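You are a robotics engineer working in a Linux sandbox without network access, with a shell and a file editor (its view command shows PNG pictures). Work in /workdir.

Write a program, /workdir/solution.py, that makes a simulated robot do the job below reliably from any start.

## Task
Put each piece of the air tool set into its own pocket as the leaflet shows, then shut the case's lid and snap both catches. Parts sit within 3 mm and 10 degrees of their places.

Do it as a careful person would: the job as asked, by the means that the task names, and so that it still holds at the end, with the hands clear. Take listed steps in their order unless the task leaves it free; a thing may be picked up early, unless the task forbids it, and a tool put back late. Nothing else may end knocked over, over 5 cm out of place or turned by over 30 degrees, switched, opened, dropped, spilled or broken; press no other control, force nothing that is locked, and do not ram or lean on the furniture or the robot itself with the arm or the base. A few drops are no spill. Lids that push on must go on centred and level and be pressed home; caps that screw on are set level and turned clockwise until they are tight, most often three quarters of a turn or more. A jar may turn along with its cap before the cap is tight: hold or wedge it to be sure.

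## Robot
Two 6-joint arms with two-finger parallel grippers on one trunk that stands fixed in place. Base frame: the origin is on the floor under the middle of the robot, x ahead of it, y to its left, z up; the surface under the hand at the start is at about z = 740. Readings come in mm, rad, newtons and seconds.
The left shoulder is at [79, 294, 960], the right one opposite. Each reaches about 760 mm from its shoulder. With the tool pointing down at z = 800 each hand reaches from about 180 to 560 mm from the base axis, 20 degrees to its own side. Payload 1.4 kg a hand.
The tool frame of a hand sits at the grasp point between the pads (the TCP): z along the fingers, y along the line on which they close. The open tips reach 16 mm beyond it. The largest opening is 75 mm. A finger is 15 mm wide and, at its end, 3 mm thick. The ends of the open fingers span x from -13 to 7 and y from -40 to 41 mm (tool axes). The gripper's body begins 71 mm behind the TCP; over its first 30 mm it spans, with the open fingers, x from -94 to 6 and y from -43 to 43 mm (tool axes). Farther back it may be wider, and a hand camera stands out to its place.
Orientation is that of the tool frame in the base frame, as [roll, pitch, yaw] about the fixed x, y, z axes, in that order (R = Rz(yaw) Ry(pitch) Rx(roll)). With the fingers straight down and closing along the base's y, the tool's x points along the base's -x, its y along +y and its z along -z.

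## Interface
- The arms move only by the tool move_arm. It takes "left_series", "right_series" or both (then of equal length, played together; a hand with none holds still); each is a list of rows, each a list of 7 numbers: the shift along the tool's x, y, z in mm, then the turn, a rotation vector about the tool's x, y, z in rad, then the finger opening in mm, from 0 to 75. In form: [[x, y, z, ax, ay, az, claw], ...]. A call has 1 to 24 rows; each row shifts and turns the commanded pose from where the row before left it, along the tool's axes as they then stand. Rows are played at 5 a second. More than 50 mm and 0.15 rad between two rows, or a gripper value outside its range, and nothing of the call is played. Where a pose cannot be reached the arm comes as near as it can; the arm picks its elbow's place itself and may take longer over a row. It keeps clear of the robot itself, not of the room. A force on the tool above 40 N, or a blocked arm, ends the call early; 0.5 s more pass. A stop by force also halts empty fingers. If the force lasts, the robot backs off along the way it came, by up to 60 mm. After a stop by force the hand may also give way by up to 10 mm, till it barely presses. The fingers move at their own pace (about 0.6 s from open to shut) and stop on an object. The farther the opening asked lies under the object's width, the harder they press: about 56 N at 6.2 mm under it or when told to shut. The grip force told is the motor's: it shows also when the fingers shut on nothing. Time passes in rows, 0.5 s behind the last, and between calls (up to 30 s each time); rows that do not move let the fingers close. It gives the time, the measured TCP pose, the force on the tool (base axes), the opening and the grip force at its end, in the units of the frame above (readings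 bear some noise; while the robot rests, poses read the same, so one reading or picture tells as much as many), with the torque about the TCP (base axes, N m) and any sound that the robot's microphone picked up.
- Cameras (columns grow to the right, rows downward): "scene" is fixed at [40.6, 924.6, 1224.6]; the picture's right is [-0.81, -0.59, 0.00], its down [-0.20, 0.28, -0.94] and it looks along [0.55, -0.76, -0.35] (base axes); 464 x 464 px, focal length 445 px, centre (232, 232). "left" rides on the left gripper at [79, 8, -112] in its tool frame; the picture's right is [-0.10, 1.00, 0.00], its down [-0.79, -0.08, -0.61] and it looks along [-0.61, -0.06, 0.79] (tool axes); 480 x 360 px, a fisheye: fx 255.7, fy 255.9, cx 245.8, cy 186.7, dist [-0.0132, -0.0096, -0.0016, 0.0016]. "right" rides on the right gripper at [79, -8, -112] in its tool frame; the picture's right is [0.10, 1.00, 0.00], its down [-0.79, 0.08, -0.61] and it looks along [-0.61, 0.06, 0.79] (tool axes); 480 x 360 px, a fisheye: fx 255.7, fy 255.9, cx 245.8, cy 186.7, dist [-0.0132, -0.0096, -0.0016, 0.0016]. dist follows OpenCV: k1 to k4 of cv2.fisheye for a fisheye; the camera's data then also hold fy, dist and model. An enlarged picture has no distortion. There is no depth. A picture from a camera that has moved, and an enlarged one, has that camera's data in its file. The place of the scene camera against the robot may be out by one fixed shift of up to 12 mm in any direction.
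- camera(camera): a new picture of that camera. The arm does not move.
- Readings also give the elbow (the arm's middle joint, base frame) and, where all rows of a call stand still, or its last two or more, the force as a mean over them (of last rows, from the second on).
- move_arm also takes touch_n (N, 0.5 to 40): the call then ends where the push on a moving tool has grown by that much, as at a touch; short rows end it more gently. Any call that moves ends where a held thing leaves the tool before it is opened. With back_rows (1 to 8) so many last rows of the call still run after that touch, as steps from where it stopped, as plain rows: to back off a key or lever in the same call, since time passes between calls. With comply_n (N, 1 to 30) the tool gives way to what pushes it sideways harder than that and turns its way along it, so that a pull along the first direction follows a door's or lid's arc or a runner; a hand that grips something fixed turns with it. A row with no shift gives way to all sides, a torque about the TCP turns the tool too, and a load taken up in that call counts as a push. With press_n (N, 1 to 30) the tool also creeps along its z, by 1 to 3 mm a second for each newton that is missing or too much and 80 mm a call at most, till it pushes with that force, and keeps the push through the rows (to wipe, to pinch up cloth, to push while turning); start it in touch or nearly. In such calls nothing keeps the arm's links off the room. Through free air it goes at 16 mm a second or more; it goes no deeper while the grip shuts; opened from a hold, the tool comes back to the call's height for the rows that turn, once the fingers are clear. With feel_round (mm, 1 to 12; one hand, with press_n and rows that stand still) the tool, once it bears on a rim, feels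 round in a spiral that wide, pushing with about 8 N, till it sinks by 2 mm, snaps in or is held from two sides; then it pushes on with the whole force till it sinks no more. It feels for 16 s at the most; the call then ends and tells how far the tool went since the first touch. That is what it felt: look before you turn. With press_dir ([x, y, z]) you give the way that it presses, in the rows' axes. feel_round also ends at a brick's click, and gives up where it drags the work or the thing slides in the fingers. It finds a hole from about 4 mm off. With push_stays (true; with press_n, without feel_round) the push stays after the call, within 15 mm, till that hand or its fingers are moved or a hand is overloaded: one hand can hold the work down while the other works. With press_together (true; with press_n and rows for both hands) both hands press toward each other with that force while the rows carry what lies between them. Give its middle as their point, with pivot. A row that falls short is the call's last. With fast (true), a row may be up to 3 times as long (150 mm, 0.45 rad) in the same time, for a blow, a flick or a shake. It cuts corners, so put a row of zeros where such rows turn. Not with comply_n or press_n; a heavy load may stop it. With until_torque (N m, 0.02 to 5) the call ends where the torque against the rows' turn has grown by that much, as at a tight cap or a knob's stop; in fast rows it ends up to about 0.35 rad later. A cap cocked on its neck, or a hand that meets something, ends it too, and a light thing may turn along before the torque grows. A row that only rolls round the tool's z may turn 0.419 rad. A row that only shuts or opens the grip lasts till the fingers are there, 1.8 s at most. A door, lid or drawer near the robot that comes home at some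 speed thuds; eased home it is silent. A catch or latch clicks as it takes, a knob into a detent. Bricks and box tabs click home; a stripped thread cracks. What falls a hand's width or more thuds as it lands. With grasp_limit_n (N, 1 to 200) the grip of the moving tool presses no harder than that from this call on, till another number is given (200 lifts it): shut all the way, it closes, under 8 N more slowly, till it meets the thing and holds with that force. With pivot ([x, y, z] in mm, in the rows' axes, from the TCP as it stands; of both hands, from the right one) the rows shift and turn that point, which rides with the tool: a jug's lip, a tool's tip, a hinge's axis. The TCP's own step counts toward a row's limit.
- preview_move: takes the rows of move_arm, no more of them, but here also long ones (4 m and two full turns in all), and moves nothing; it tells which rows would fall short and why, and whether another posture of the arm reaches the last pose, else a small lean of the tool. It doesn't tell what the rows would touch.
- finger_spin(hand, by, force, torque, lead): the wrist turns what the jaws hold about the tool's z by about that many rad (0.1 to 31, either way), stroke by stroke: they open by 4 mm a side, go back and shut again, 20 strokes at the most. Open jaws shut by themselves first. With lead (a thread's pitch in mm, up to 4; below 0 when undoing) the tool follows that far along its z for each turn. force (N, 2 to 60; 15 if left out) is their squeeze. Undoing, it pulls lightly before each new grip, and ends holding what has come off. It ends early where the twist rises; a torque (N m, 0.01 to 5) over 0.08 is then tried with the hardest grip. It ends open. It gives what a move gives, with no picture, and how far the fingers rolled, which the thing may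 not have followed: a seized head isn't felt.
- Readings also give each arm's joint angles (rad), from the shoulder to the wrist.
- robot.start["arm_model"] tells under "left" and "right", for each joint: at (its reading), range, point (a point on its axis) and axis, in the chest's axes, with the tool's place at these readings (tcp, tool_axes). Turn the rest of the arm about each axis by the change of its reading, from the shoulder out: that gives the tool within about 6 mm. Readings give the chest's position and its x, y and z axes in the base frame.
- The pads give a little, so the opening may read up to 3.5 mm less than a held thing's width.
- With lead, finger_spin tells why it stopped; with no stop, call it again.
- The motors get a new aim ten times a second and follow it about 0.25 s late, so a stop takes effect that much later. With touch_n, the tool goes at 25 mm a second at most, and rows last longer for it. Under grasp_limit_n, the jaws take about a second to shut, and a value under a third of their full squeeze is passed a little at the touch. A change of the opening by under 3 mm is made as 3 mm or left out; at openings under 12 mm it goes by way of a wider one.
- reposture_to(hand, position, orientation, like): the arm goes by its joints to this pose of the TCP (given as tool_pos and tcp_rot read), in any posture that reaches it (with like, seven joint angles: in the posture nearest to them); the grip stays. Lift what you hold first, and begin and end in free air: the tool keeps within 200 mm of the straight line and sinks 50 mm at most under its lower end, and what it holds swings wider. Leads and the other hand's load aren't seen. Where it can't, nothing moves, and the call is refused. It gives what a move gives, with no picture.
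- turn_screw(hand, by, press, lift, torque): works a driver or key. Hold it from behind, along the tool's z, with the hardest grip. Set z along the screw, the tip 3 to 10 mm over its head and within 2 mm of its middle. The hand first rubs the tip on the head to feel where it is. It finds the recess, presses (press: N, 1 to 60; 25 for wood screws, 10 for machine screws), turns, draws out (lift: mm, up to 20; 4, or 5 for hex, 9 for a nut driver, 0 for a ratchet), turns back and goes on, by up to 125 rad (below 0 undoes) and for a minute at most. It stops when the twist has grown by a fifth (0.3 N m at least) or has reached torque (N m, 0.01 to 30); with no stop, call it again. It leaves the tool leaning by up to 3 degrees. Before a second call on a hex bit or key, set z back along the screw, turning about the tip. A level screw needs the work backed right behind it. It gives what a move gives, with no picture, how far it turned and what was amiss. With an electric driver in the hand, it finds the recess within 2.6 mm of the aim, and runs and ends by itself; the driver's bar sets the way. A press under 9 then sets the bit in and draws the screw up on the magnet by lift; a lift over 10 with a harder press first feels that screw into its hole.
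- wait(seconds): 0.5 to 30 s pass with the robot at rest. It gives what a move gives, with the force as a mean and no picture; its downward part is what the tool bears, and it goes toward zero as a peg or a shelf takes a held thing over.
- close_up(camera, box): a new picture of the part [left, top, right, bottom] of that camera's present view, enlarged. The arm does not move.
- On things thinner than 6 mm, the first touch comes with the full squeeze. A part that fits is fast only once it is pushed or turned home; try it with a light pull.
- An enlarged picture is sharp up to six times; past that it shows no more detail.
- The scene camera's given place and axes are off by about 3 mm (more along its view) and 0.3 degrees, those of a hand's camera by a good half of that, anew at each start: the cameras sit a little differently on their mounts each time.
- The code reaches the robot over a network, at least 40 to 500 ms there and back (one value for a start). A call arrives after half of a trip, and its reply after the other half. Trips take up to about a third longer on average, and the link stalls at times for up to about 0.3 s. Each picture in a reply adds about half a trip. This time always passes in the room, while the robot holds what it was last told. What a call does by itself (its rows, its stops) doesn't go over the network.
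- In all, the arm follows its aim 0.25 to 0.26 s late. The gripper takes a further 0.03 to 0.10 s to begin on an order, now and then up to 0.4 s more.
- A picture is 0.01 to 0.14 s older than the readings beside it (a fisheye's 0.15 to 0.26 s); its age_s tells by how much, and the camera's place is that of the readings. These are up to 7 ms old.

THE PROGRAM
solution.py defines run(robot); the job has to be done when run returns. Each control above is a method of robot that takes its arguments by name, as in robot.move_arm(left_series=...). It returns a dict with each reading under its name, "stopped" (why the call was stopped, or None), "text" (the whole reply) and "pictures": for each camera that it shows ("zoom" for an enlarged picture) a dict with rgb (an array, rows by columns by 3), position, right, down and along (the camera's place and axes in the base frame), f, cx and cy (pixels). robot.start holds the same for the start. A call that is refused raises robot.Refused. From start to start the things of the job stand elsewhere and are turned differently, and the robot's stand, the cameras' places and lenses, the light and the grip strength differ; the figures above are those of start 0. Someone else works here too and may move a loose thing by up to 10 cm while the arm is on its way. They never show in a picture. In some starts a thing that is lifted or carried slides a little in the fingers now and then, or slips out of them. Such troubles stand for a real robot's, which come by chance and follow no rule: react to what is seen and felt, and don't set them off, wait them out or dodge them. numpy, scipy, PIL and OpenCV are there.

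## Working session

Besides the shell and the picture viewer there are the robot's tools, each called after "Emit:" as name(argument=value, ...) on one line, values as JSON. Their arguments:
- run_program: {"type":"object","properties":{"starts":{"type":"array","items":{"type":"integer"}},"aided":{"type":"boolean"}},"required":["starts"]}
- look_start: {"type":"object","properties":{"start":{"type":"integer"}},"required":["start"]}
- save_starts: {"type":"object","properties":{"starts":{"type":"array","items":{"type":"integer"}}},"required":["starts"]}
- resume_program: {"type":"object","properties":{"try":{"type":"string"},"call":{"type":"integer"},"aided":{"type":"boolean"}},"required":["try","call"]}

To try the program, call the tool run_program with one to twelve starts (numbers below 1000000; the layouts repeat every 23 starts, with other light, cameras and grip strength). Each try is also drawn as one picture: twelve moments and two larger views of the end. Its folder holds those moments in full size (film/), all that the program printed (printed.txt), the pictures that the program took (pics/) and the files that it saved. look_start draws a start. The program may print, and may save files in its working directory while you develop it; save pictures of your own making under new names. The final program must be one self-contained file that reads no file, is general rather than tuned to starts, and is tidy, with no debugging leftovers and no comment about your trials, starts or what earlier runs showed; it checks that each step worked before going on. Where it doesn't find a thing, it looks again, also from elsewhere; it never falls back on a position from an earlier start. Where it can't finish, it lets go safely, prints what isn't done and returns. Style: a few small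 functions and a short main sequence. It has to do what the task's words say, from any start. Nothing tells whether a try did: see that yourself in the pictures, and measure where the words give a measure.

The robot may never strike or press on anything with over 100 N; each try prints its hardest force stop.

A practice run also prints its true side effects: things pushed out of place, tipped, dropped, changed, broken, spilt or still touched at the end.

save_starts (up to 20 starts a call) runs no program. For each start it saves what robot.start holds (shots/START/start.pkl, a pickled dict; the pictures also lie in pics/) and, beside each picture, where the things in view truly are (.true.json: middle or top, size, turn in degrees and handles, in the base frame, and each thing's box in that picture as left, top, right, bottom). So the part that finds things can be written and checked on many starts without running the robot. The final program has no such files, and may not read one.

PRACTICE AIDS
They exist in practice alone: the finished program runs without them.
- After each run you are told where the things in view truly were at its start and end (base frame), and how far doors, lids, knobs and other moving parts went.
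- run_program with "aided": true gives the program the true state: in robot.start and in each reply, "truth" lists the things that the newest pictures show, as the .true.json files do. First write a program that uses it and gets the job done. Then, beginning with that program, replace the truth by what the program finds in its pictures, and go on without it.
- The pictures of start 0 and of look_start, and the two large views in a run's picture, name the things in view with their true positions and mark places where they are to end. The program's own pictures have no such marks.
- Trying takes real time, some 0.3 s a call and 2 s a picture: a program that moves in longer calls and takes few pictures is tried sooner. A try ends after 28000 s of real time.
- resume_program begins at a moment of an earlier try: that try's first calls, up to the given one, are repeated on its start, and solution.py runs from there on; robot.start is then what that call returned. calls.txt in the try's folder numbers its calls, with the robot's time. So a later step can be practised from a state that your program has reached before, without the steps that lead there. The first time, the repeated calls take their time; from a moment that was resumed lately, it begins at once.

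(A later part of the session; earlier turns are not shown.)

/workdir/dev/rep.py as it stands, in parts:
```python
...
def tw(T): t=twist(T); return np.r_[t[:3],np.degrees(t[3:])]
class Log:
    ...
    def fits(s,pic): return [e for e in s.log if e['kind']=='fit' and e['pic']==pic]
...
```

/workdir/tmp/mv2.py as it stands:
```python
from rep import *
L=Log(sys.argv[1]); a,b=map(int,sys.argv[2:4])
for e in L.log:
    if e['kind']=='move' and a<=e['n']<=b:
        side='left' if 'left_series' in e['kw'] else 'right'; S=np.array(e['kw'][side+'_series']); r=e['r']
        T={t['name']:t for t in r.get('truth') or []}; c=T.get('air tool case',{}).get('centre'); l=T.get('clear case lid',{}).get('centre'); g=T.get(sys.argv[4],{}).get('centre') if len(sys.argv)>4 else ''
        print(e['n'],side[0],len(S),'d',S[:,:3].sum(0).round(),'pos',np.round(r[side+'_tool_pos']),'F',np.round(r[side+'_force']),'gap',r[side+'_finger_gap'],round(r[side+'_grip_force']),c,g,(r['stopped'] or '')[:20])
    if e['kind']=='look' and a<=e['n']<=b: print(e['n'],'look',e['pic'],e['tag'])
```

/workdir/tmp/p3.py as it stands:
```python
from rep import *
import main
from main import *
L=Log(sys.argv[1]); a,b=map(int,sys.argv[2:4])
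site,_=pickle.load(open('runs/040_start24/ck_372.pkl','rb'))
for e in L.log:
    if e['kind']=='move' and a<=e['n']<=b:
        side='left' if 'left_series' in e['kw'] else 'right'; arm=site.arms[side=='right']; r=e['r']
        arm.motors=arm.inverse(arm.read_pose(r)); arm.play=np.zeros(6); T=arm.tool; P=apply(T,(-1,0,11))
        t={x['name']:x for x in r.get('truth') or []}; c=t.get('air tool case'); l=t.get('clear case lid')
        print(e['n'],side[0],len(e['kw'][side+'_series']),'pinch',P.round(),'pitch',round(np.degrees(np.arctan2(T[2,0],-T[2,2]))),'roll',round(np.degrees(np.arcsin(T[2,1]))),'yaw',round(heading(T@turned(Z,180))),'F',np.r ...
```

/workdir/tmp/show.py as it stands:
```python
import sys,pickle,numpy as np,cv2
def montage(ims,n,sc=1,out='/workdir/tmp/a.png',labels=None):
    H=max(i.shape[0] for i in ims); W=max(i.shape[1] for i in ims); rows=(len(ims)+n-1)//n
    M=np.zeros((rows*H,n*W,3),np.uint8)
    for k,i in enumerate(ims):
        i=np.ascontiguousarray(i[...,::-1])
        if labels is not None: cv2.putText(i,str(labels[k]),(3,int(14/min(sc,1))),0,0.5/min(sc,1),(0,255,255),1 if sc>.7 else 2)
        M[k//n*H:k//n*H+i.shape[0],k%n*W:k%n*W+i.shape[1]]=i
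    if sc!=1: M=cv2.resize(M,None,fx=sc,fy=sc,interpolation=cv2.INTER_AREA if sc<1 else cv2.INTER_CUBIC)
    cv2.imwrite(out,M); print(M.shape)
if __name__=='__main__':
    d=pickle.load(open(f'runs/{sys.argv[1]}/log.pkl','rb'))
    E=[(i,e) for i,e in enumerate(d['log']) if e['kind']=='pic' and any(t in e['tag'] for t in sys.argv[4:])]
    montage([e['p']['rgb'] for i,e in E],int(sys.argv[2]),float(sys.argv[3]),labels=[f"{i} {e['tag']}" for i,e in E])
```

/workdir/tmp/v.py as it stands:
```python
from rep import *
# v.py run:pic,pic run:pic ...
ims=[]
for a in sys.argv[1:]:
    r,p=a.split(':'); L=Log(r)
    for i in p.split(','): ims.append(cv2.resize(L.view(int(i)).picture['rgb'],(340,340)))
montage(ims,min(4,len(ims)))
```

```bash
cd /workdir && ./py tmp/p3.py 051_start53 390 402; ./py tmp/p3.py 051_start52 546 561; grep -h "TAB pic" runs/051_*/notes.txt | cut -c1-70; cat src/f_find.py
```

```text
390 l 17 pinch [544.  81. 940.] pitch -76 roll 3 yaw -12 F [-3.  2.  1.] gap 74.9 ([402.0, 50.0], -90.0) [550.0, 50.0, 843.0]
392 l 10 pinch [577.  86. 929.] pitch -76 roll 4 yaw -12 F [-7.  3.  1.] gap 74.9 ([403.0, 50.0], -90.0) [559.0, 50.0, 837.0]
393 l 3 pinch [579.  86. 929.] pitch -76 roll 4 yaw -13 F [-8.  1.  1.] gap 74.9 ([403.0, 50.0], -90.0) [560.0, 50.0, 836.0]
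394 l 3 pinch [579.  86. 929.] pitch -76 roll 4 yaw -13 F [-8.  1.  1.] gap 74.9 ([403.0, 50.0], -90.0) [561.0, 50.0, 836.0]
395 l 3 pinch [583.  87. 932.] pitch -76 roll 4 yaw -14 F [-5.  1.  0.] gap 0.0 ([404.0, 50.0], -90.0) [557.0, 50.0, 840.0]
396 l 3 pinch [578.  67. 934.] pitch -76 roll 3 yaw -13 F [-2. -4. -0.] gap 74.9 ([406.0, 49.0], -89.0) [557.0, 51.0, 842.0]
397 l 7 pinch [581.  68. 933.] pitch -77 roll 2 yaw -11 F [-6. -1.  2.] gap 74.9 ([406.0, 49.0], -89.0) [558.0, 51.0, 841.0]
398 l 3 pinch [587.  78. 932.] pitch -78 roll 2 yaw -8 F [-4. -3.  2.] gap 74.9 ([408.0, 48.0], -89.0) [562.0, 52.0, 839.0]
399 l 3 pinch [595. 101. 932.] pitch -79 roll 2 yaw -7 F [ 2. -2.  3.] gap 74.9 ([407.0, 48.0], -88.0) [556.0, 52.0, 844.0]
400 l 3 pinch [594.  93. 934.] pitch -79 roll 1 yaw -4 F [-0. -2.  2.] gap 50.0 ([409.0, 49.0], -87.0) [555.0, 56.0, 845.0]
401 l 24 pinch [406.  73. 921.] pitch -56 roll 2 yaw -2 F [ 1.  2. -1.] gap 29.9 ([408.0, 49.0], -88.0) [409.0, 49.0, 792.0]
402 l 3 pinch [407.  74. 921.] pitch -56 roll 2 yaw -2 F [ 0. -0.  0.] gap 74.9 ([408.0, 49.0], -88.0) [409.0, 49.0, 792.0]
546 l 17 pinch [533.  77. 952.] pitch -79 roll 4 yaw -15 F [-4.  2. -0.] gap 74.9 ([402.0, 50.0], -90.0) [550.0, 50.0, 843.0]
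548 l 10 pinch [569.  81. 941.] pitch -79 roll 4 yaw -17 F [-8.  3.  1.] gap 74.6 ([403.0, 50.0], -90.0) [561.0, 50.0, 836.0]
549 l 3 pinch [570.  81. 941.] pitch -78 roll 5 yaw -18 F [-7.  2.  1.] gap 74.9 ([403.0, 50.0], -90.0) [561.0, 50.0, 835.0]
550 l 3 pinch [571.  82. 940.] pitch -78 roll 5 yaw -18 F [-8.  2.  1.] gap 74.9 ([404.0, 50.0], -90.0) [562.0, 50.0, 835.0]
551 l 3 pinch [575.  81. 944.] pitch -78 roll 4 yaw -18 F [-5.  1.  2.] gap 0.0 ([404.0, 51.0], -90.0) [558.0, 50.0, 839.0]
552 l 3 pinch [574.  67. 949.] pitch -79 roll 3 yaw -15 F [-6. -1.  0.] gap 74.9 ([412.0, 46.0], -87.0) [562.0, 55.0, 842.0]
553 l 6 pinch [575.  67. 948.] pitch -80 roll 2 yaw -11 F [-2. -4.  2.] gap 74.9 ([412.0, 46.0], -87.0) [563.0, 55.0, 841.0]
554 l 3 pinch [577.  72. 946.] pitch -81 roll 2 yaw -9 F [-3. -4.  3.] gap 74.9 ([412.0, 46.0], -87.0) [565.0, 55.0, 840.0]
555 l 3 pinch [585.  96. 946.] pitch -82 roll 2 yaw -7 F [ 0. -0.  3.] gap 74.9 ([411.0, 46.0], -87.0) [560.0, 55.0, 843.0]
556 l 3 pinch [584.  88. 946.] pitch -82 roll 1 yaw -7 F [-0. -1.  2.] gap 49.9 ([412.0, 47.0], -86.0) [560.0, 56.0, 844.0]
557 l 24 pinch [365.  58. 898.] pitch -48 roll 1 yaw 0 F [ 2.  2. -3.] gap 50.2 ([404.0, 47.0], -89.0) [441.0, 48.0, 843.0]
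558 l 12 pinch [323.  54. 813.] pitch -28 roll 1 yaw -1 F [-1.  0.  2.] gap 50.2 None [412.0, 47.0, 809.0]
559 l 20 pinch [313.  53. 785.] pitch -23 roll 1 yaw 0 F [-3. -2.  4.] gap 49.9 None None
561 l 24 pinch [447.  70. 957.] pitch -72 roll 1 yaw -1 F [-2. -1.  3.] gap 50.2 ([404.0, 47.0], -89.0) [491.0, 49.0, 861.0]
[503] TAB pic 217 right [ 3.9 -3.9 -3.2] met 0.99
[287] TAB pic 115 left [ 4.3  2.9 -1.4] met 0.99
[558] TAB pic 215 left [ 4.4  3.  -1. ] met 0.99
[518] TAB pic 214 right [-2.5  2.  -3.7] met 0.91
[532] TAB pic 227 left [ 2.   4.7 -1.9] met 0.93
[547] TAB pic 229 left [ 4.6  5.4 -1.9] met 0.95
[568] TAB pic 231 left [ 4.5  4.4 -1.8] met 0.94
[582] TAB pic 233 left [ 4.9  4.8 -1.5] met 0.94
[596] TAB pic 235 left [ 5.1  5.7 -1.6] met 0.95
[610] TAB pic 237 left [ 4.3  4.9 -2. ] met 0.94
[624] TAB pic 239 left [ 4.4  5.1 -1.7] met 0.95
[391] TAB pic 168 left [ 2.1  4.3 -1.7] met 0.93
[411] TAB pic 171 left [ 3.4  6.5 -2.3] met 0.99
[502] TAB pic 211 right [ 3.1  0.  -3.2] met 0.92
[421] TAB pic 179 left [ 5.2  3.7 -3.4] met 0.97
[362] TAB pic 146 left [ 4.8  0.5 -1. ] met 0.99
[541] TAB pic 221 right [ 4.6 -3.3 -2.8] met 0.99
[280] TAB pic 114 left [ 0.1  1.  -2.1] met 0.92
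[333] TAB pic 132 left [ 0.5  1.  -2. ] met 0.93
[319] TAB pic 124 right [ 3.7 -1.8 -3.9] met 0.98
[401] TAB pic 159 right [ 3.9 -1.8 -3.8] met 0.97
[71] TAB pic 40 right [ 3.2  1.  -3.4] met 0.99
[397] TAB pic 155 left [-1.9 -2.1 -2.4] met 0.92
[502] TAB pic 196 right [ 3.3  1.1 -3.2] met 0.99

# ---------------------------------------------------------------- finding the parts

def look_at_table(site, arm, point, radius):
    view = arm.look(np.asarray(point, float), radius)
    view.screens.append((TRAY, site.case))
    return view


def look_at_part(site, arm, part, border):
    radius = part.kind.radius + border
    return look_at_table(site, arm, part.middle, radius) if part.stands else arm.look(part.middle, radius)


def note_parts(site, parts):
    """Enter newly seen parts in place of the older entries that they supersede."""
    older = [old for old in site.loose if not any(overlap(old, new) for new in parts)]
    for kind, count in site.counts().items():
        seen = [part for part in parts if part.kind is kind]
        others = sorted((part for part in older if part.kind is kind),
                        key=lambda old: -min([norm(old.middle - new.middle) for new in seen], default=0))
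        older = [part for part in older if part not in others[max(count - len(seen), 0):]]
    site.loose = older + parts
    site.standing += [part.middle[:2] for part in parts]


def take_in(site, looks):
    """Note the parts in looks, also those that only show through the open lid."""
    parts, behind = recognise(looks, site.counts()), apply(site.case, (190, 0, -14))
    veiled = [(view.unveiled(), behind, 150) for view, centre, reach in looks if norm(centre - behind) < reach + 150]
    note_parts(site, recognise(veiled, site.counts(), parts))


def table_looks(site, arm, aside):
    """Pictures of an arm's side of the table; aside shifts the places looked from."""
    for x, pitch, range_ in ((300, 0, 390), (505, -15, 400), (710, -30, 430)):
        middle = np.array([x, (330 + aside) * arm.sign, TABLE])
        for y in (110, 330, 550) if face(site, arm, middle, -azimuth(arm, middle) * arm.sign, pitch, range_) else ():
            centre = np.array([x, y * arm.sign, TABLE + 10])
            yield look_at_table(site, arm, centre, 160), centre, 165


def survey(site, aside=0):
    take_in(site, [look for arm in site.arms for look in table_looks(site, arm, aside)])


def look_behind(site, arm):
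    """Note the parts behind the case, while the lid is down."""
    looks = []
    for y in (90, -90):
        centre = apply(site.case, (200, y, -14))
        if face(site, arm, centre, 0, -25, 300):
            looks.append((look_at_table(site, arm, centre, 130), centre, 135))
            looks[-1][0].screens.append((LID, site.case @ lid_frame(site.lid)))
    note_parts(site, recognise(looks, site.counts()))


def look_again(site, arm, part):
    """A close look at a loose part and its neighbours. Gives whether it still lies about where it did."""
    kind, radius = part.kind, part.kind.radius + 45
    view = look_at_part(site, arm, part, 45)
    T, met = track(view, part)
    seen = recognise([(view, part.middle, radius)], site.counts()) if part.stands else []
    there = [other for other in seen if overlap(other, part)]
    if there and there[0].kind is kind:
        turn = heading(inv(there[0].pose) @ part.pose)
        anew = there[0].pose @ turned(Z, round(turn / kind.period) * kind.period if kind.period else turn)
        T = max((T, met), track(view, Part(kind, anew)), key=lambda entry: entry[1])[0]
    elif there or met < (0.6 if part.stands else 0.4):
        site.loose.remove(part)
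        if part.stands:
            take_in(site, [(look_at_table(site, arm, part.middle, 170), part.middle, 170)])
        return False
    part.pose = raised(T, part.middle[2] - apply(T, kind.shape.middle)[2])
    note_parts(site, [part] + [other for other in seen if other not in there])
    return True


# ---------------------------------------------------------------- finding a part that has fallen or sits badly

def look_among(site, arm, point, radius):
    """A picture with the known parts blanked out. On the case, the foam's pattern corrects the camera's pose."""
    view = arm.look(point, radius)
    view.screens += [(part.kind.shape, part.pose) for part in site.loose + site.packed]
    if site.floor(point) > TABLE:
        case, met = fit_case(view, site.case, (5, 3, 2, 1, 0.7, 0.5))
        if met > 0.55 and distance(case, site.case) < 12:
            return View(view.picture, site.case @ inv(case) @ view.camera, view.screens)
    return view


def laid_down(kind, T, slant):
    """A part that rests on the table, squared up where no more than slant degrees are missing."""
    excess = tilt(T) - Part(kind, T).lean
    T = swivelled(kind.shape, T, unit(np.cross(T[:3, 2], Z)), excess if abs(excess) < slant else 0)
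    return Part(kind, raised(T, TABLE - apply(T, kind.shape.points)[:, 2].min()))


def judge(site, views, kind, spot):
    """Note the part of a kind that views show near a spot, in its pocket or anyhow. Gives whether there is one."""
    for seat in site.free_seats(kind):
        part = Part(kind, site.case @ seat, seat)
        if norm(part.middle - spot) < 30 and np.mean([shows_seated(view, part, site.case) for view in views]) > 0.63:
            site.packed.append(part)
            return True
    spots = [(point, site.floor(point)) for point in (spot, *prism(circle(24, sides=5), 0, 0)[::2] + spot)]
    for merit, T in fallen_poses(views, site.case, kind, spots, 8):
        part = Part(kind, T)
        if site.floor(part.middle) == TABLE and apply(T, kind.shape.points)[:, 2].min() < TABLE + 9:
            part = laid_down(kind, T, 14)
        if merit > 0.92 and not any(norm(part.middle - other.middle) < 12 for other in site.loose + site.packed):
            site.loose.append(part)
            return True
    return False


def inspect(site, kind, spot):
    """Look from three sides for a part near a spot. Gives whether it is there."""
    arm = site.nearest_arm(spot)
    views = [look_among(site, arm, spot, kind.radius + 55)
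             for turn, pitch in ((45, -30), (0, -5), (-45, -30)) if face(site, arm, spot, turn, pitch, 230)]
    return bool(views) and judge(site, views, kind, spot)


def suspects(site, view, kind, centre, reach):
    """The points of a square where a part may lie in any posture: the likeliest on the table and on the case."""
    table, step = View(view.picture, view.camera, view.screens + [(TRAY, site.case)]), 0.7 * kind.radius + 8
    foam = apply(site.case, block(np.arange(step / 2 - 85, 90, step), np.arange(step / 2 - 142, 142, step), [5]))
    on_table = [(spot, TABLE) for _, spot in likely_spots(table, np.array([*centre[:2], TABLE + 10]), reach, [kind])]
    on_foam = [(spot, site.case[2, 3] - 2) for spot in foam if max(abs(spot - centre)) < reach]
    found = []
    for spots, least in ((on_table, 0.72), (on_foam, 0.88)):
        limit = len(found) + 3
        for merit, T in fallen_poses([view], site.case, kind, spots, 2):
            middle = apply(T, kind.shape.middle)
            if merit > least and len(found) < limit and all(norm(middle - point) > 25 for _, point in found):
                found.append((merit - least, middle))
    return [point for _, point in sorted(found, key=merit_of, reverse=True)]


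def hunt(site, kind, centres):
    """Look round each of the centres for a part in any posture. Gives whether it was found."""
    for centre in centres:
        arm = site.nearest_arm(centre)
        if face(site, arm, centre, 0, -5, 300):
            view = look_among(site, arm, centre, 140)
            if any(inspect(site, kind, spot) for spot in suspects(site, view, kind, centre, 130)):
                return True
    return False


def confirm(site, arm, part):
    """Check from where the hand is that a packed part sits in its pocket; if in doubt, it counts as missing."""
    site.packed.remove(part)
    seated = shows_seated(look_among(site, arm, part.middle, part.kind.radius + 50), part, site.case) > 0.6
    (site.packed if seated else site.handled).append(part)
    site.stalls *= not seated


def review(site):
    """Check every packed part once more."""
    for arm in site.arms:
        if face(site, arm, apply(site.case, (0, 70 * arm.sign, 0)), 0, -20, 240):
            for part in [part for part in site.packed if part.seat[1, 3] * arm.sign > 0]:
                confirm(site, arm, part)
```

```bash
cd /workdir && sed -i "s#site,_=pickle.load(open('runs/040_start24/ck_372.pkl','rb'))#site,_=pickle.load(open((glob.glob(L.dir+'/ck_*.pkl') or ['runs/040_start24/ck_372.pkl'])[0],'rb'))#" tmp/p3.py; ./py tmp/p3.py 051_start53 390 402; ./py tmp/p3.py 051_start52 546 561; echo; W=170 ./n 051_start46 | grep -B9 -A5 "Setback" | head -60
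```

```text
390 l 17 pinch [532.  54. 944.] pitch -78 roll 0 yaw 0 F [-3.  2.  1.] gap 74.9 ([402.0, 50.0], -90.0) [550.0, 50.0, 843.0]
392 l 10 pinch [565.  57. 934.] pitch -78 roll 0 yaw -1 F [-7.  3.  1.] gap 74.9 ([403.0, 50.0], -90.0) [559.0, 50.0, 837.0]
393 l 3 pinch [568.  57. 933.] pitch -77 roll 1 yaw -2 F [-8.  1.  1.] gap 74.9 ([403.0, 50.0], -90.0) [560.0, 50.0, 836.0]
394 l 3 pinch [568.  57. 933.] pitch -77 roll 1 yaw -2 F [-8.  1.  1.] gap 74.9 ([403.0, 50.0], -90.0) [561.0, 50.0, 836.0]
395 l 3 pinch [572.  58. 936.] pitch -77 roll 1 yaw -3 F [-5.  1.  0.] gap 0.0 ([404.0, 50.0], -90.0) [557.0, 50.0, 840.0]
396 l 3 pinch [566.  38. 939.] pitch -78 roll -1 yaw -1 F [-2. -4. -0.] gap 74.9 ([406.0, 49.0], -89.0) [557.0, 51.0, 842.0]
397 l 7 pinch [568.  39. 937.] pitch -78 roll -1 yaw 2 F [-6. -1.  2.] gap 74.9 ([406.0, 49.0], -89.0) [558.0, 51.0, 841.0]
398 l 3 pinch [575.  49. 936.] pitch -79 roll -2 yaw 6 F [-4. -3.  2.] gap 74.9 ([408.0, 48.0], -89.0) [562.0, 52.0, 839.0]
399 l 3 pinch [584.  72. 937.] pitch -80 roll -2 yaw 8 F [ 2. -2.  3.] gap 74.9 ([407.0, 48.0], -88.0) [556.0, 52.0, 844.0]
400 l 3 pinch [583.  63. 939.] pitch -80 roll -3 yaw 12 F [-0. -2.  2.] gap 50.0 ([409.0, 49.0], -87.0) [555.0, 56.0, 845.0]
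401 l 24 pinch [396.  52. 925.] pitch -58 roll -1 yaw 1 F [ 1.  2. -1.] gap 29.9 ([408.0, 49.0], -88.0) [409.0, 49.0, 792.0]
402 l 3 pinch [397.  52. 925.] pitch -58 roll -1 yaw 1 F [ 0. -0.  0.] gap 74.9 ([408.0, 49.0], -88.0) [409.0, 49.0, 792.0]
546 l 17 pinch [527.  69. 943.] pitch -78 roll 0 yaw 0 F [-4.  2. -0.] gap 74.9 ([402.0, 50.0], -90.0) [550.0, 50.0, 843.0]
548 l 10 pinch [562.  72. 932.] pitch -77 roll 1 yaw -2 F [-8.  3.  1.] gap 74.6 ([403.0, 50.0], -90.0) [561.0, 50.0, 836.0]
549 l 3 pinch [563.  73. 932.] pitch -77 roll 1 yaw -3 F [-7.  2.  1.] gap 74.9 ([403.0, 50.0], -90.0) [561.0, 50.0, 835.0]
550 l 3 pinch [565.  73. 931.] pitch -76 roll 1 yaw -4 F [-8.  2.  1.] gap 74.9 ([404.0, 50.0], -90.0) [562.0, 50.0, 835.0]
551 l 3 pinch [569.  73. 935.] pitch -77 roll 1 yaw -3 F [-5.  1.  2.] gap 0.0 ([404.0, 51.0], -90.0) [558.0, 50.0, 839.0]
552 l 3 pinch [567.  59. 940.] pitch -77 roll 0 yaw 1 F [-6. -1.  0.] gap 74.9 ([412.0, 46.0], -87.0) [562.0, 55.0, 842.0]
553 l 6 pinch [569.  59. 939.] pitch -79 roll -1 yaw 6 F [-2. -4.  2.] gap 74.9 ([412.0, 46.0], -87.0) [563.0, 55.0, 841.0]
554 l 3 pinch [571.  63. 937.] pitch -79 roll -2 yaw 9 F [-3. -4.  3.] gap 74.9 ([412.0, 46.0], -87.0) [565.0, 55.0, 840.0]
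555 l 3 pinch [579.  87. 937.] pitch -80 roll -2 yaw 12 F [ 0. -0.  3.] gap 74.9 ([411.0, 46.0], -87.0) [560.0, 55.0, 843.0]
556 l 3 pinch [577.  79. 937.] pitch -80 roll -2 yaw 13 F [-0. -1.  2.] gap 49.9 ([412.0, 47.0], -86.0) [560.0, 56.0, 844.0]
557 l 24 pinch [355.  56. 891.] pitch -46 roll -1 yaw 4 F [ 2.  2. -3.] gap 50.2 ([404.0, 47.0], -89.0) [441.0, 48.0, 843.0]
558 l 12 pinch [311.  54. 809.] pitch -26 roll -1 yaw 3 F [-1.  0.  2.] gap 50.2 None [412.0, 47.0, 809.0]
559 l 20 pinch [301.  53. 782.] pitch -21 roll 0 yaw 3 F [-3. -2.  4.] gap 49.9 None None
561 l 24 pinch [440.  65. 949.] pitch -70 roll -1 yaw 7 F [-2. -1.  3.] gap 50.2 ([404.0, 47.0], -89.0) [491.0, 49.0, 861.0]

[265] load pic 114 met 0.99 n 2 gap 46.80 grip [-0.1 0.1 -0.6 0.1 -0.3 -0. ]
[265] case met 0.84 miss [ 0.4 0.5 21.4 -0.2 -0.2 -0.5] z 15.45 znom 14.43 mid [ 45.2 -101.5 24.5] TRUE [ 49. -101. 25.] yaw 236 tilt 0 case [45
[267] case met 0.74 miss [-2.2 -0.8 0.8 -0.1 0. 0. ] z -5.25 znom -6.26 mid [ 47. -103.8 3.8] TRUE [ 50. -102. 3.] yaw 243 tilt 1 case [45
[271] SEATED pic 116 tape roll met 1.00 [0.1 0.1 0. ] mid [ 45.8 -101.8 3. ] TRUE [ 50. -102. 3.] yaw 243 tilt 0 case [45
[274] again pic 117 dial gauge (array([1.7, 3.1, 0. ]), -5)
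[274] PICK dial gauge right [ 400.8 -398.2 752.1] z0 0.01 yaw -14 pitch -15 tilt 1 w 50 t 550.80
[280] load pic 119 met 0.92 n 1 gap 48.00 grip [ 0.3 0.2 -1.1 0.2 0.4 0.1]
[280] INSERT yaw 1 pitch -16 q [0.47, 0.91, 1.29, 0.68, 1.69, 0.43] z -9.07
[281] reply: stopped in row 6 (right hand): the held thing left the tool; the commanded pose is now the measured one ['stopped in row 6 (right hand): the held thing left 
[281] >> Setback: the dial gauge slipped out of the jaws.
[283] RELOCATE pic 120 right met 0.99 [449.2 -43.6] 1.49
[289] JUDGE pic 123 dial gauge [ 462.4 -297.9 748. ] False [(0.26, 105), (0.24, 137), (0.24, 80)] loose [] TRUE [531.0, -479.0, 760.0] 92
[291] SUSPECTS pic 124 dial gauge [ 462.4 -297.9 748. ] [] []
[293] SUSPECTS pic 125 dial gauge [ 480. -360. 750.] [] []
[295] SUSPECTS pic 126 dial gauge [ 480. -180. 750.] [(1.23, 92), (1.23, 91), (0.98, 76)] [array([ 350.7, -124.2, 782.9])]
--
[335] JUDGE pic 146 dial gauge [ 526.3 -471. 760.3] True [(1.56, 92), (1.54, 88), (1.53, 88)] loose [(array([ 531.8, -472. , 767.1]), 90)] TRUE [531.0, -479.0, 760.0] 92
[337] again pic 147 dial gauge (array([-1.9, 0.2, 0. ]), 2)
[337] PICK dial gauge right [ 529.9 -471.8 767.1] z0 34.53 yaw 17 pitch -39 tilt 92 w 50 t 838.80
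[345] load pic 149 met 0.87 n 1 gap 47.60 grip [-0.7 0.3 0.3 1.1 0.3 -0.8]
[345] SET DOWN [ 342.7 -350.5] 142.34 tilt 15
[347] load pic 150 met 0.84 n 2 gap 47.60 grip [-0.7 0.3 0.3 1.1 0.3 -0.8]
[353] again pic 151 dial gauge (array([1.6, 2.9, 0. ]), 23)
[353] PICK dial gauge right [ 352.7 -357.1 752. ] z0 0.08 yaw -66 pitch 0 tilt 0 w 50 t 877.50
[359] reply: stopped in row 7 (right hand): the held thing left the tool; the commanded pose is now the measured one ['stopped in row 7 (right hand): the held thing left 
[359] >> Setback: the dial gauge slipped out of the jaws.
[362] RELOCATE pic 153 right met 0.99 [449.4 -43.1] 1.49
[368] JUDGE pic 156 dial gauge [ 355.2 -359.7 748. ] True [(1.83, 2), (1.83, 2), (1.83, 2)] loose [] TRUE [355.0, -363.0, 752.0] 0
[370] again pic 157 dial gauge (array([-0.2, 1.4, 0. ]), -1)
[370] PICK dial gauge right [ 354.6 -359. 752. ] z0 0.11 yaw -63 pitch 0 tilt 1 w 50 t 944.90
[376] load pic 159 met 0.96 n 1 gap 47.80 grip [-1.7 0. -1.3 0. 0.2 0.2]
```

```bash
cd /workdir && W=170 ./n 051_start64 | grep -B14 -A7 "not where" | head -60; echo;  W=170 ./n 051_start67 | grep -B10 -A7 "not where" | head -60
```

```text
[286] INSERT yaw 19 pitch -45 q [0.27, 0.62, 2.04, -0.3, 1.53, -0.04] z -6.00
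[288] load pic 119 met 0.95 n 2 gap 46.70 grip [ 3.4 -0.3 0.5 -0. 0.9 0. ]
[288] case met 0.89 miss [ 0.8 2. 21.9 -0.3 -0.3 -0.2] z 15.89 znom 17.25 mid [ 45.1 -99.8 24.9] TRUE [ 48. -100. 25.] yaw -8 tilt 0 case [501
[290] case met 0.80 miss [-0.8 0. -0.1 -0.1 0.1 0. ] z -6.08 znom -4.73 mid [ 45.1 -102.3 2.9] TRUE [ 48. -102. 3.] yaw -8 tilt 0 case [501
[294] SEATED pic 121 tape roll met 0.99 [-1.2 0.2 0. ] mid [ 45.8 -101.8 3. ] TRUE [ 49. -102. 3.] yaw -8 tilt 0 case [501
[296] again pic 122 dial gauge (array([ 0.9, -0.5, 0. ]), 0)
[296] PICK dial gauge right [ 450.9 -332.4 752. ] z0 0.04 yaw 17 pitch 0 tilt 1 w 50 t 671.70
[302] load pic 124 met 0.99 n 1 gap 48.10 grip [-1.3 -0.2 -1.3 0.1 0.5 0.6]
[302] INSERT yaw 119 pitch -1 q [0.48, 1.14, 0.86, 1.14, 1.56, -1.61] z -8.75
[304] load pic 125 met 0.90 n 2 gap 47.80 grip [-2. -0.3 -0.4 -0. 2.7 0.5]
[304] case met 0.79 miss [-5.8 -2.2 22.7 -1.9 -1.1 -0. ] z 13.95 znom 13.81 mid [ 29.2 -39.6 25.8] TRUE [ 33. -39. 25.] yaw 3 tilt 1 case [501.0, 
[306] case met 0.81 miss [-2.1 -1.8 9.7 -0.1 -0. 0.1] z 0.96 znom 0.82 mid [ 33.1 -39.6 13. ] TRUE [ 36. -39. 12.] yaw 3 tilt 1 case [501.0, 
[308] load pic 127 met 0.92 n 2 gap 47.80 grip [-2.3 -0.2 0.2 -0. 2.7 0.5]
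[308] case met 0.81 miss [-0.4 -0.7 32.9 0.3 -0.7 0.1] z 24.20 znom 24.60 mid [ 34.7 -38.6 36.1] TRUE [ 38. -38. 36.] yaw 3 tilt 1 case [501.0, 
[310] >> Setback: the case is not where it was.
[311] reply: stopped in row 9 (right hand): the force on the tool passed its limit at 40 N (the readings are from after the stop); the commanded pose is now the measured 
[312] reply: None ['stops so far: 1, the hardest at 40 N']
[313] RELOCATE pic 129 right met 0.98 [486.3 -61.6] -1.01
[313] SET DOWN [ 332.4 -314.2] -120.00 tilt 0
[314] reply: None ['stops so far: 1, the hardest at 40 N']
[315] load pic 130 met 0.98 n 2 gap 47.50 grip [-2.3 -0.3 3. -0.1 2.3 0.2]
[316] reply: None ['stops so far: 1, the hardest at 40 N']

[182] load pic 78 met 0.94 n 2 gap 11.20 grip [-0.7 0.5 1.3 -0.1 9.5 -0.1]
[182] case met 0.70 miss [-3.2 -1.7 17.1 -3. 0.5 0.3] z 11.14 znom 12.17 mid [-64.7 71.4 20.1] TRUE [-61. 68. 20.] yaw 0 tilt 11 case [501.0,
[184] case met 0.66 miss [-0.7 -0.4 3.3 -0.3 0. -0.1] z -2.71 znom -1.71 mid [-62.2 72.3 6.3] TRUE [-59. 69. 6.] yaw 0 tilt 11 case [501.0,
[186] case met 0.66 miss [-0.2 0.1 3.2 -0.1 -0.1 -0.1] z -2.75 znom -1.75 mid [-61.7 72.8 6.2] TRUE [-59. 69. 6.] yaw 0 tilt 11 case [501.0,
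[188] load pic 81 met 0.97 n 2 gap 11.20 grip [-1.3 0.6 1.6 -0.1 12.2 -0.1]
[188] case met 0.70 miss [-4.1 -2. 17. -3.2 1. -0.4] z 11.01 znom 12.19 mid [-65.5 71.2 20. ] TRUE [-62. 67. 21.] yaw -1 tilt 10 case [501.0
[190] case met 0.71 miss [-1. -1.4 3.5 -0. 0. -0.1] z -2.52 znom -1.34 mid [-62.5 71.3 6.5] TRUE [-59. 68. 7.] yaw 0 tilt 11 case [501.0,
[192] case met 0.61 miss [ 0.8 -0.7 3.4 0.2 -0.6 -0.3] z -2.62 znom -1.44 mid [-60.8 71.9 6.4] TRUE [-58. 69. 7.] yaw -1 tilt 11 case [501.0
[194] load pic 84 met 0.91 n 2 gap 11.20 grip [-3.3 0.6 0.5 -0. 12.6 -0. ]
[194] case met 0.73 miss [-1.7 -1.2 19.4 -0.4 0.1 -0.3] z 13.40 znom 12.35 mid [-63.2 71.6 22.4] TRUE [-60. 68. 20.] yaw 0 tilt 10 case [501.0,
[196] >> Setback: the case is not where it was.
[199] RELOCATE pic 86 right met 1.00 [ 506.1 -109.7] -0.82
[199] SET DOWN [ 504.4 -305. ] -90.00 tilt 0
[201] load pic 87 met 1.00 n 2 gap 11.20 grip [-3.3 0.6 0.5 -0. 12.6 -0. ]
[206] again pic 88 tire chuck (array([-0.6, -0.7, 0. ]), 0)
[206] PICK tire chuck right [ 503.9 -305.7 749.1] z0 0.10 yaw 0 pitch -1 tilt 1 w 12 t 462.10
[214] load pic 90 met 0.94 n 1 gap 11.40 grip [ 2.4 0.3 -2.1 -0. 1.5 -0.2]
[214] SET DOWN [ 459.4 -305. ] -90.00 tilt 0
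```

```bash
cd /workdir && ./py tmp/mv2.py 051_start64 300 316 "dial gauge"; ./py tmp/v.py 051_start64:126,127,128,129 051_start67:83,84,85,86; W=170 ./n 051_start67 165 182;  W=170 ./n 051_start67 214 250; ./py - <<'EOF'
from rep import *
for r,p in (('051_start64',128),('051_start67',85)):
    L=Log(r)
    for f in L.fits(p): print(r,f['name'],f['met'],tw(inv(f['guess'])@f['T']))
EOF
```

```text
300 r 3 d [0. 0. 0.] pos [ 473. -335.  763.] F [1. 0. 1.] gap 48.1 33 [501.0, -50.0, 752.0] [477.0, -320.0, 752.0] 
301 r 7 d [-10.  -1. -30.] pos [ 472. -334.  778.] F [ 1. -1. -2.] gap 48.1 33 [501.0, -50.0, 752.0] [476.0, -321.0, 765.0] 
302 look 124 see_load
303 r 20 d [-221.   45.   11.] pos [548. -80. 810.] F [-6. -3. -1.] gap 47.8 32 [501.0, -50.0, 752.0] [534.0, -89.0, 789.0] 
304 look 125 see_load
305 r 18 d [ 9. -0. 26.] pos [556. -81. 796.] F [9. 5. 5.] gap 47.8 32 [501.0, -50.0, 752.0] [537.0, -89.0, 776.0] 
306 look 126 press_in
307 r 11 d [ -2.  -9. -37.] pos [558. -80. 822.] F [-6. -3. -1.] gap 47.8 32 [501.0, -50.0, 752.0] [539.0, -88.0, 800.0] 
308 look 127 see_load
309 r 24 d [ 0.  4. 37.] pos [560. -79. 792.] F [4. 2. 4.] gap 47.8 32 [501.0, -50.0, 752.0] [539.0, -89.0, 773.0] 
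310 look 128 press_in
311 r 9 d [ -4.  -7. -56.] pos [581. -68. 817.] F [11.  6. -1.] gap 47.8 32 [501.0, -50.0, 752.0] [551.0, -82.0, 785.0] stopped in row 9 (ri
312 r 18 d [  -7.  105. -204.] pos [ 436.  -66. 1003.] F [6. 3. 2.] gap 47.8 32 [501.0, -50.0, 752.0] [444.0, -66.0, 982.0] 
313 look 129 relocate_case
314 r 13 d [ 199. -230.  170.] pos [ 354. -308.  793.] F [ 2. -0. -2.] gap 47.5 30 [501.0, -50.0, 752.0] [363.0, -297.0, 774.0] 
315 look 130 see_load
316 r 14 d [ 8.  4. 26.] pos [ 353. -306.  772.] F [ 0. -0.  0.] gap 47.5 30 [501.0, -50.0, 752.0] [363.0, -296.0, 754.0] 
(680, 1360, 3)
[166] case met 0.66 miss [ 1.3 -1.7 3.2 -0.2 -0.4 -0.1] z -2.80 znom -1.90 mid [-60.4 71. 6.2] TRUE [-57. 68. 7.] yaw 0 tilt 12 case [501.0,
[168] case met 0.65 miss [ 1.6 -1.3 3.2 -0.1 -0.5 -0.1] z -2.79 znom -1.89 mid [-60.1 71.4 6.2] TRUE [-57. 68. 7.] yaw 0 tilt 12 case [501.0,
[170] load pic 72 met 0.96 n 2 gap 11.20 grip [ 1.1 0.5 1.2 -0.2 4. -0.2]
[170] case met 0.72 miss [-1.3 -3.2 16. -3.6 0.3 0.1] z 9.96 znom 11.57 mid [-62.8 70. 18.9] TRUE [-60. 67. 20.] yaw 0 tilt 11 case [501.0,
[172] case met 0.63 miss [-0.3 -0.9 2.6 -0.3 0.1 -0.4] z -3.42 znom -1.88 mid [-61.9 71.9 5.6] TRUE [-59. 68. 6.] yaw -1 tilt 11 case [501.0
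[174] case met 0.65 miss [-0.1 -0.7 2.6 -0.1 0.1 -0.4] z -3.41 znom -1.87 mid [-61.7 72.1 5.6] TRUE [-59. 68. 6.] yaw -1 tilt 11 case [501.0
[176] load pic 75 met 0.97 n 2 gap 11.20 grip [ 0.2 0.5 1.2 -0.1 6.8 -0.1]
[176] case met 0.74 miss [-0.7 -2.1 20. -3.3 0.7 -0.5] z 14.00 znom 15.33 mid [-62.1 71.2 23. ] TRUE [-59. 68. 24.] yaw -1 tilt 11 case [501.0
[178] case met 0.59 miss [-0.1 -0.2 3. -0.1 -0.3 0.3] z -3.02 znom -1.74 mid [-61.7 72.6 6. ] TRUE [-59. 69. 6.] yaw 0 tilt 11 case [501.0,
[180] case met 0.60 miss [ 0.3 0.2 3. 0.1 -0.4 0.3] z -3.01 znom -1.72 mid [-61.3 72.9 6. ] TRUE [-58. 69. 6.] yaw 0 tilt 11 case [501.0,
[182] load pic 78 met 0.94 n 2 gap 11.20 grip [-0.7 0.5 1.3 -0.1 9.5 -0.1]
[182] case met 0.70 miss [-3.2 -1.7 17.1 -3. 0.5 0.3] z 11.14 znom 12.17 mid [-64.7 71.4 20.1] TRUE [-61. 68. 20.] yaw 0 tilt 11 case [501.0,
[214] load pic 90 met 0.94 n 1 gap 11.40 grip [ 2.4 0.3 -2.1 -0. 1.5 -0.2]
[214] SET DOWN [ 459.4 -305. ] -90.00 tilt 0
[216] load pic 91 met 0.98 n 2 gap 11.40 grip [ 2.4 0.3 -2.1 -0. 1.5 -0.2]
[221] again pic 92 tire chuck (array([0.8, 0.7, 0. ]), 0)
[221] PICK tire chuck right [ 460.2 -304.3 749.1] z0 0.10 yaw 0 pitch 0 tilt 0 w 12 t 492.30
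[229] load pic 94 met 0.92 n 1 gap 11.20 grip [ 0.5 0.3 0.3 0. -0. -0.1]
[229] INSERT yaw 89 pitch 0 q [0.67, 1.06, 1.02, 1.06, 1.57, -0.88] z -5.16
[231] load pic 95 met 0.81 n 2 gap 11.20 grip [ 0.5 0.3 0.3 0. -0. -0.1]
[231] case met 0.88 miss [ 4.5 -0.6 23.3 0.2 -0.4 -0.2] z 18.18 znom 20.38 mid [-57.1 72.1 27.2] TRUE [-54. 71. 27.] yaw 0 tilt 10 case [501.0,
[233] case met 0.85 miss [ 1. 1.1 0.1 0. -0.1 -0.1] z -5.10 znom -2.90 mid [-60.5 73.8 3.9] TRUE [-58. 72. 4.] yaw 0 tilt 10 case [501.0,
[237] SEATED pic 97 tire chuck met 0.93 [ 0.8 0.9 -0.1] mid [-61.5 72.7 3. ] TRUE [-58. 72. 4.] yaw 0 tilt 9 case [501.0, 
[241] again pic 98 blow gun (array([ 1.2, -1.6, 0. ]), 0)
[241] PICK blow gun left [638.5 310.1 751. ] z0 0.05 yaw 38 pitch -28 tilt 0 w 7.80 t 553.50
[247] load pic 100 met 0.81 n 1 gap 12.60 grip [ 0.5 -0.6 0.5 -0.4 -0.6 -0.4]
[247] SET DOWN [564.6 331.2] 90.00 tilt 0
[249] load pic 101 met 0.77 n 2 gap 12.60 grip [ 0.5 -0.6 0.5 -0.4 -0.6 -0.4]
051_start64 case 0.14459473 [ 4.   1.4  1.  -2.3  3.9  3.4]
051_start67 case 0.29356927 [-0.6  4.5 -2.8  2.6  2.2  1.2]
```

View /workdir/tmp/a.png

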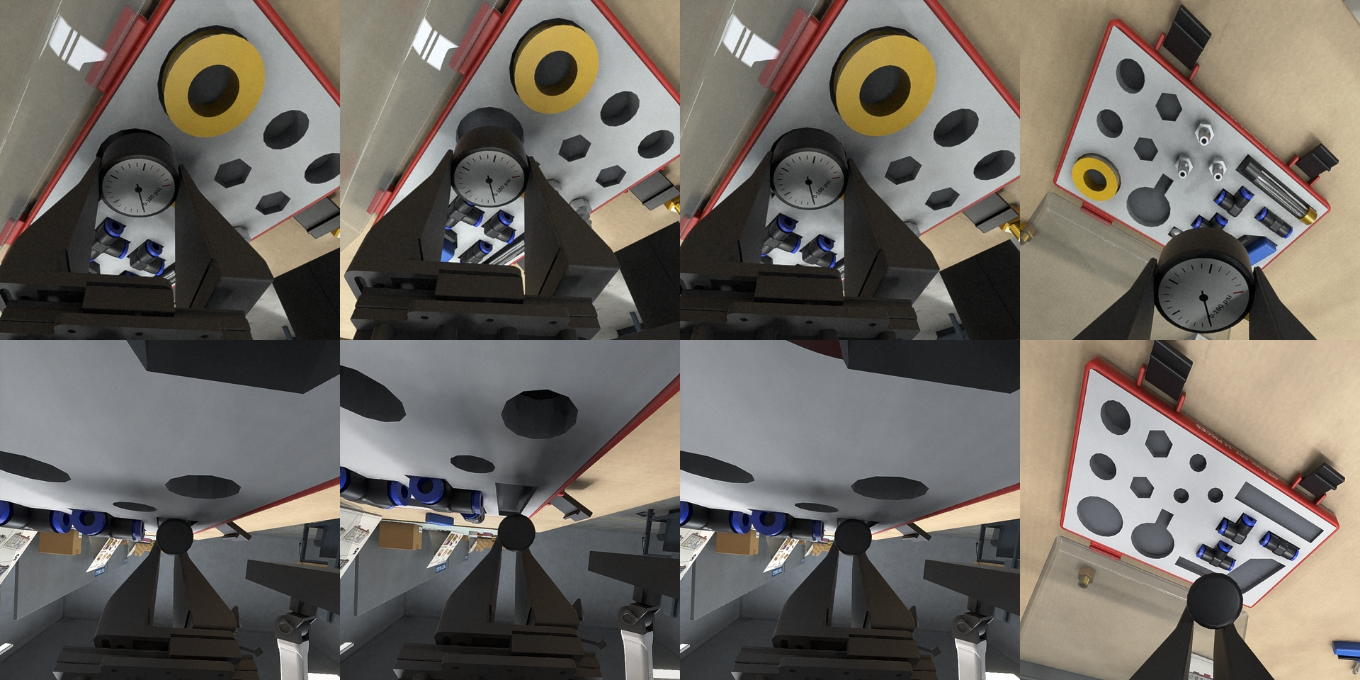

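```bash
cd /workdir && ./py - <<'EOF'
from rep import *
np.set_printoptions(precision=3,suppress=True,linewidth=200)
L=Log('051_start64')
for e in L.log:
    if e['kind']=='move' and 305<=e['n']<=311:
        print(e['n'],e['r']['right_joint angles'],e['r']['right_force'],e['r']['right_torque'],e['r']['right_tool_pos'],e['r']['time'])
        if e['n']==311: print(np.round(e['kw']['right_series'],3)); print(e['r']['text'][-500:])
    if e['kind']=='look' and e['pic'] in(126,127,128): print('  cmd',e['command'],'motors',e['motors'])
    if e['kind']=='fit' and e['pic'] in(125,126,127,128) and e['name']=='case': print('  case',e['met'],tw(inv(e['guess'])@e['T']))
EOF
W=170 ./n 051_start67 150 165
```

```text
  case 0.7933539 [ 3.88   1.65  -1.109  0.049  0.389  0.275]
305 [0.471, 1.166, 0.0, 0.752, 1.117, 1.489, -1.616] [9.1, 4.7, 5.3] [-0.15, 0.31, -0.06] [556.1, -81.2, 795.7] 694.9
  cmd [ 0.467  1.175  0.785  1.084  1.481 -1.616] motors [ 0.471  1.164  0.754  1.116  1.488 -1.616]
  case 0.8143392 [ 6.48   3.098 -2.538 -0.052  0.376  0.355]
307 [0.469, 1.141, 0.0, 0.696, 1.182, 1.485, -1.616] [-6.4, -2.9, -0.6] [0.01, -0.04, -0.02] [558.4, -80.3, 821.9] 698.6
  cmd [ 0.467  1.141  0.707  1.173  1.485 -1.616] motors [ 0.47   1.139  0.701  1.178  1.485 -1.617]
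  case 0.81023127 [ 6.971  3.492 -1.27   0.05   0.454  0.39 ]
309 [0.471, 1.21, 0.0, 0.675, 1.152, 1.487, -1.611] [4.1, 2.1, 4.4] [-0.02, 0.22, 0.02] [559.6, -78.6, 792.4] 705.0
  cmd [ 0.471  1.214  0.708  1.124  1.481 -1.607] motors [ 0.472  1.21   0.675  1.152  1.488 -1.612]
  case 0.14459473 [ 4.049  1.374  0.979 -2.277  3.893  3.41 ]
311 [0.469, 1.23, 0.0, 0.552, 1.168, 1.484, -1.609] [10.6, 5.8, -1.2] [-0.01, -0.1, -0.01] [580.6, -68.0, 816.8] 708.5
[[ -0.546  -2.495 -10.673   0.005   0.002  -0.001   0.   ]
 [ -1.011  -4.283 -13.202   0.014   0.001  -0.001   0.   ]
 [ -0.642  -0.805  -7.586   0.001   0.     -0.      0.   ]
 [ -0.604  -0.643  -7.09    0.      0.      0.      0.   ]
 [ -0.58   -0.507  -6.759  -0.001  -0.      0.      0.   ]
 [ -0.36    0.639  -3.804  -0.006  -0.      0.001   0.   ]
 [ -0.076   1.826  -0.1    -0.014  -0.001   0.001   0.   ]
 [ -0.406  -0.344  -4.729   0.      0.      0.      0.   ]
 [ -0.205  -0.11   -2.367   0.      0.      0.      0.   ]]
ger_gap: 47.8
right_grip_force: 31.7
right_joint angles: [0.469, 1.23, 0.0, 0.552, 1.168, 1.484, -1.609]
right_elbow: [300.0, -178.1, 1047.9]
right joints allow a turn about the tool's z of: [0.0, -0.349]
chest position: [0.1, 0.1, 960.0]
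chest axes: [[1.0, 0.0, 0.0], [0.0, 1.0, 0.0], [0.0, 0.0, 1.0]]
stops so far: 1, the hardest at 40 N
stopped in row 9 (right hand): the force on the tool passed its limit at 40 N (the readings are from after the stop); the commanded pose is now the measured one
[151] SEATED pic 65 tee connector met 0.89 [-0.5 -1.4 1.1] mid [18.1 41.3 3.1] TRUE [21. 40. 3.] yaw 1 tilt 0 case [501.0, -10
[156] again pic 66 tire chuck (array([-7.3, -2.4, 0. ]), 1)
[156] PICK tire chuck right [499.3 186.4 749.1] z0 0.10 yaw 51 pitch -44 tilt 0 w 12 t 369.90
[162] load pic 68 met 0.91 n 1 gap 11.20 grip [ 1.3 0.5 0.6 -0.2 0.9 -0.2]
[162] INSERT yaw 89 pitch -45 q [0.41, 0.73, 1.77, 0.24, 0.87, -0.99] z -6.00
[164] load pic 69 met 0.97 n 2 gap 11.20 grip [ 1.3 0.5 0.6 -0.2 0.9 -0.2]
[164] case met 0.72 miss [ 0. -3.9 19.4 -0.7 -0.3 -0.5] z 13.36 znom 14.28 mid [-61.6 68.9 22.4] TRUE [-58. 65. 23.] yaw -1 tilt 12 case [501.0
```

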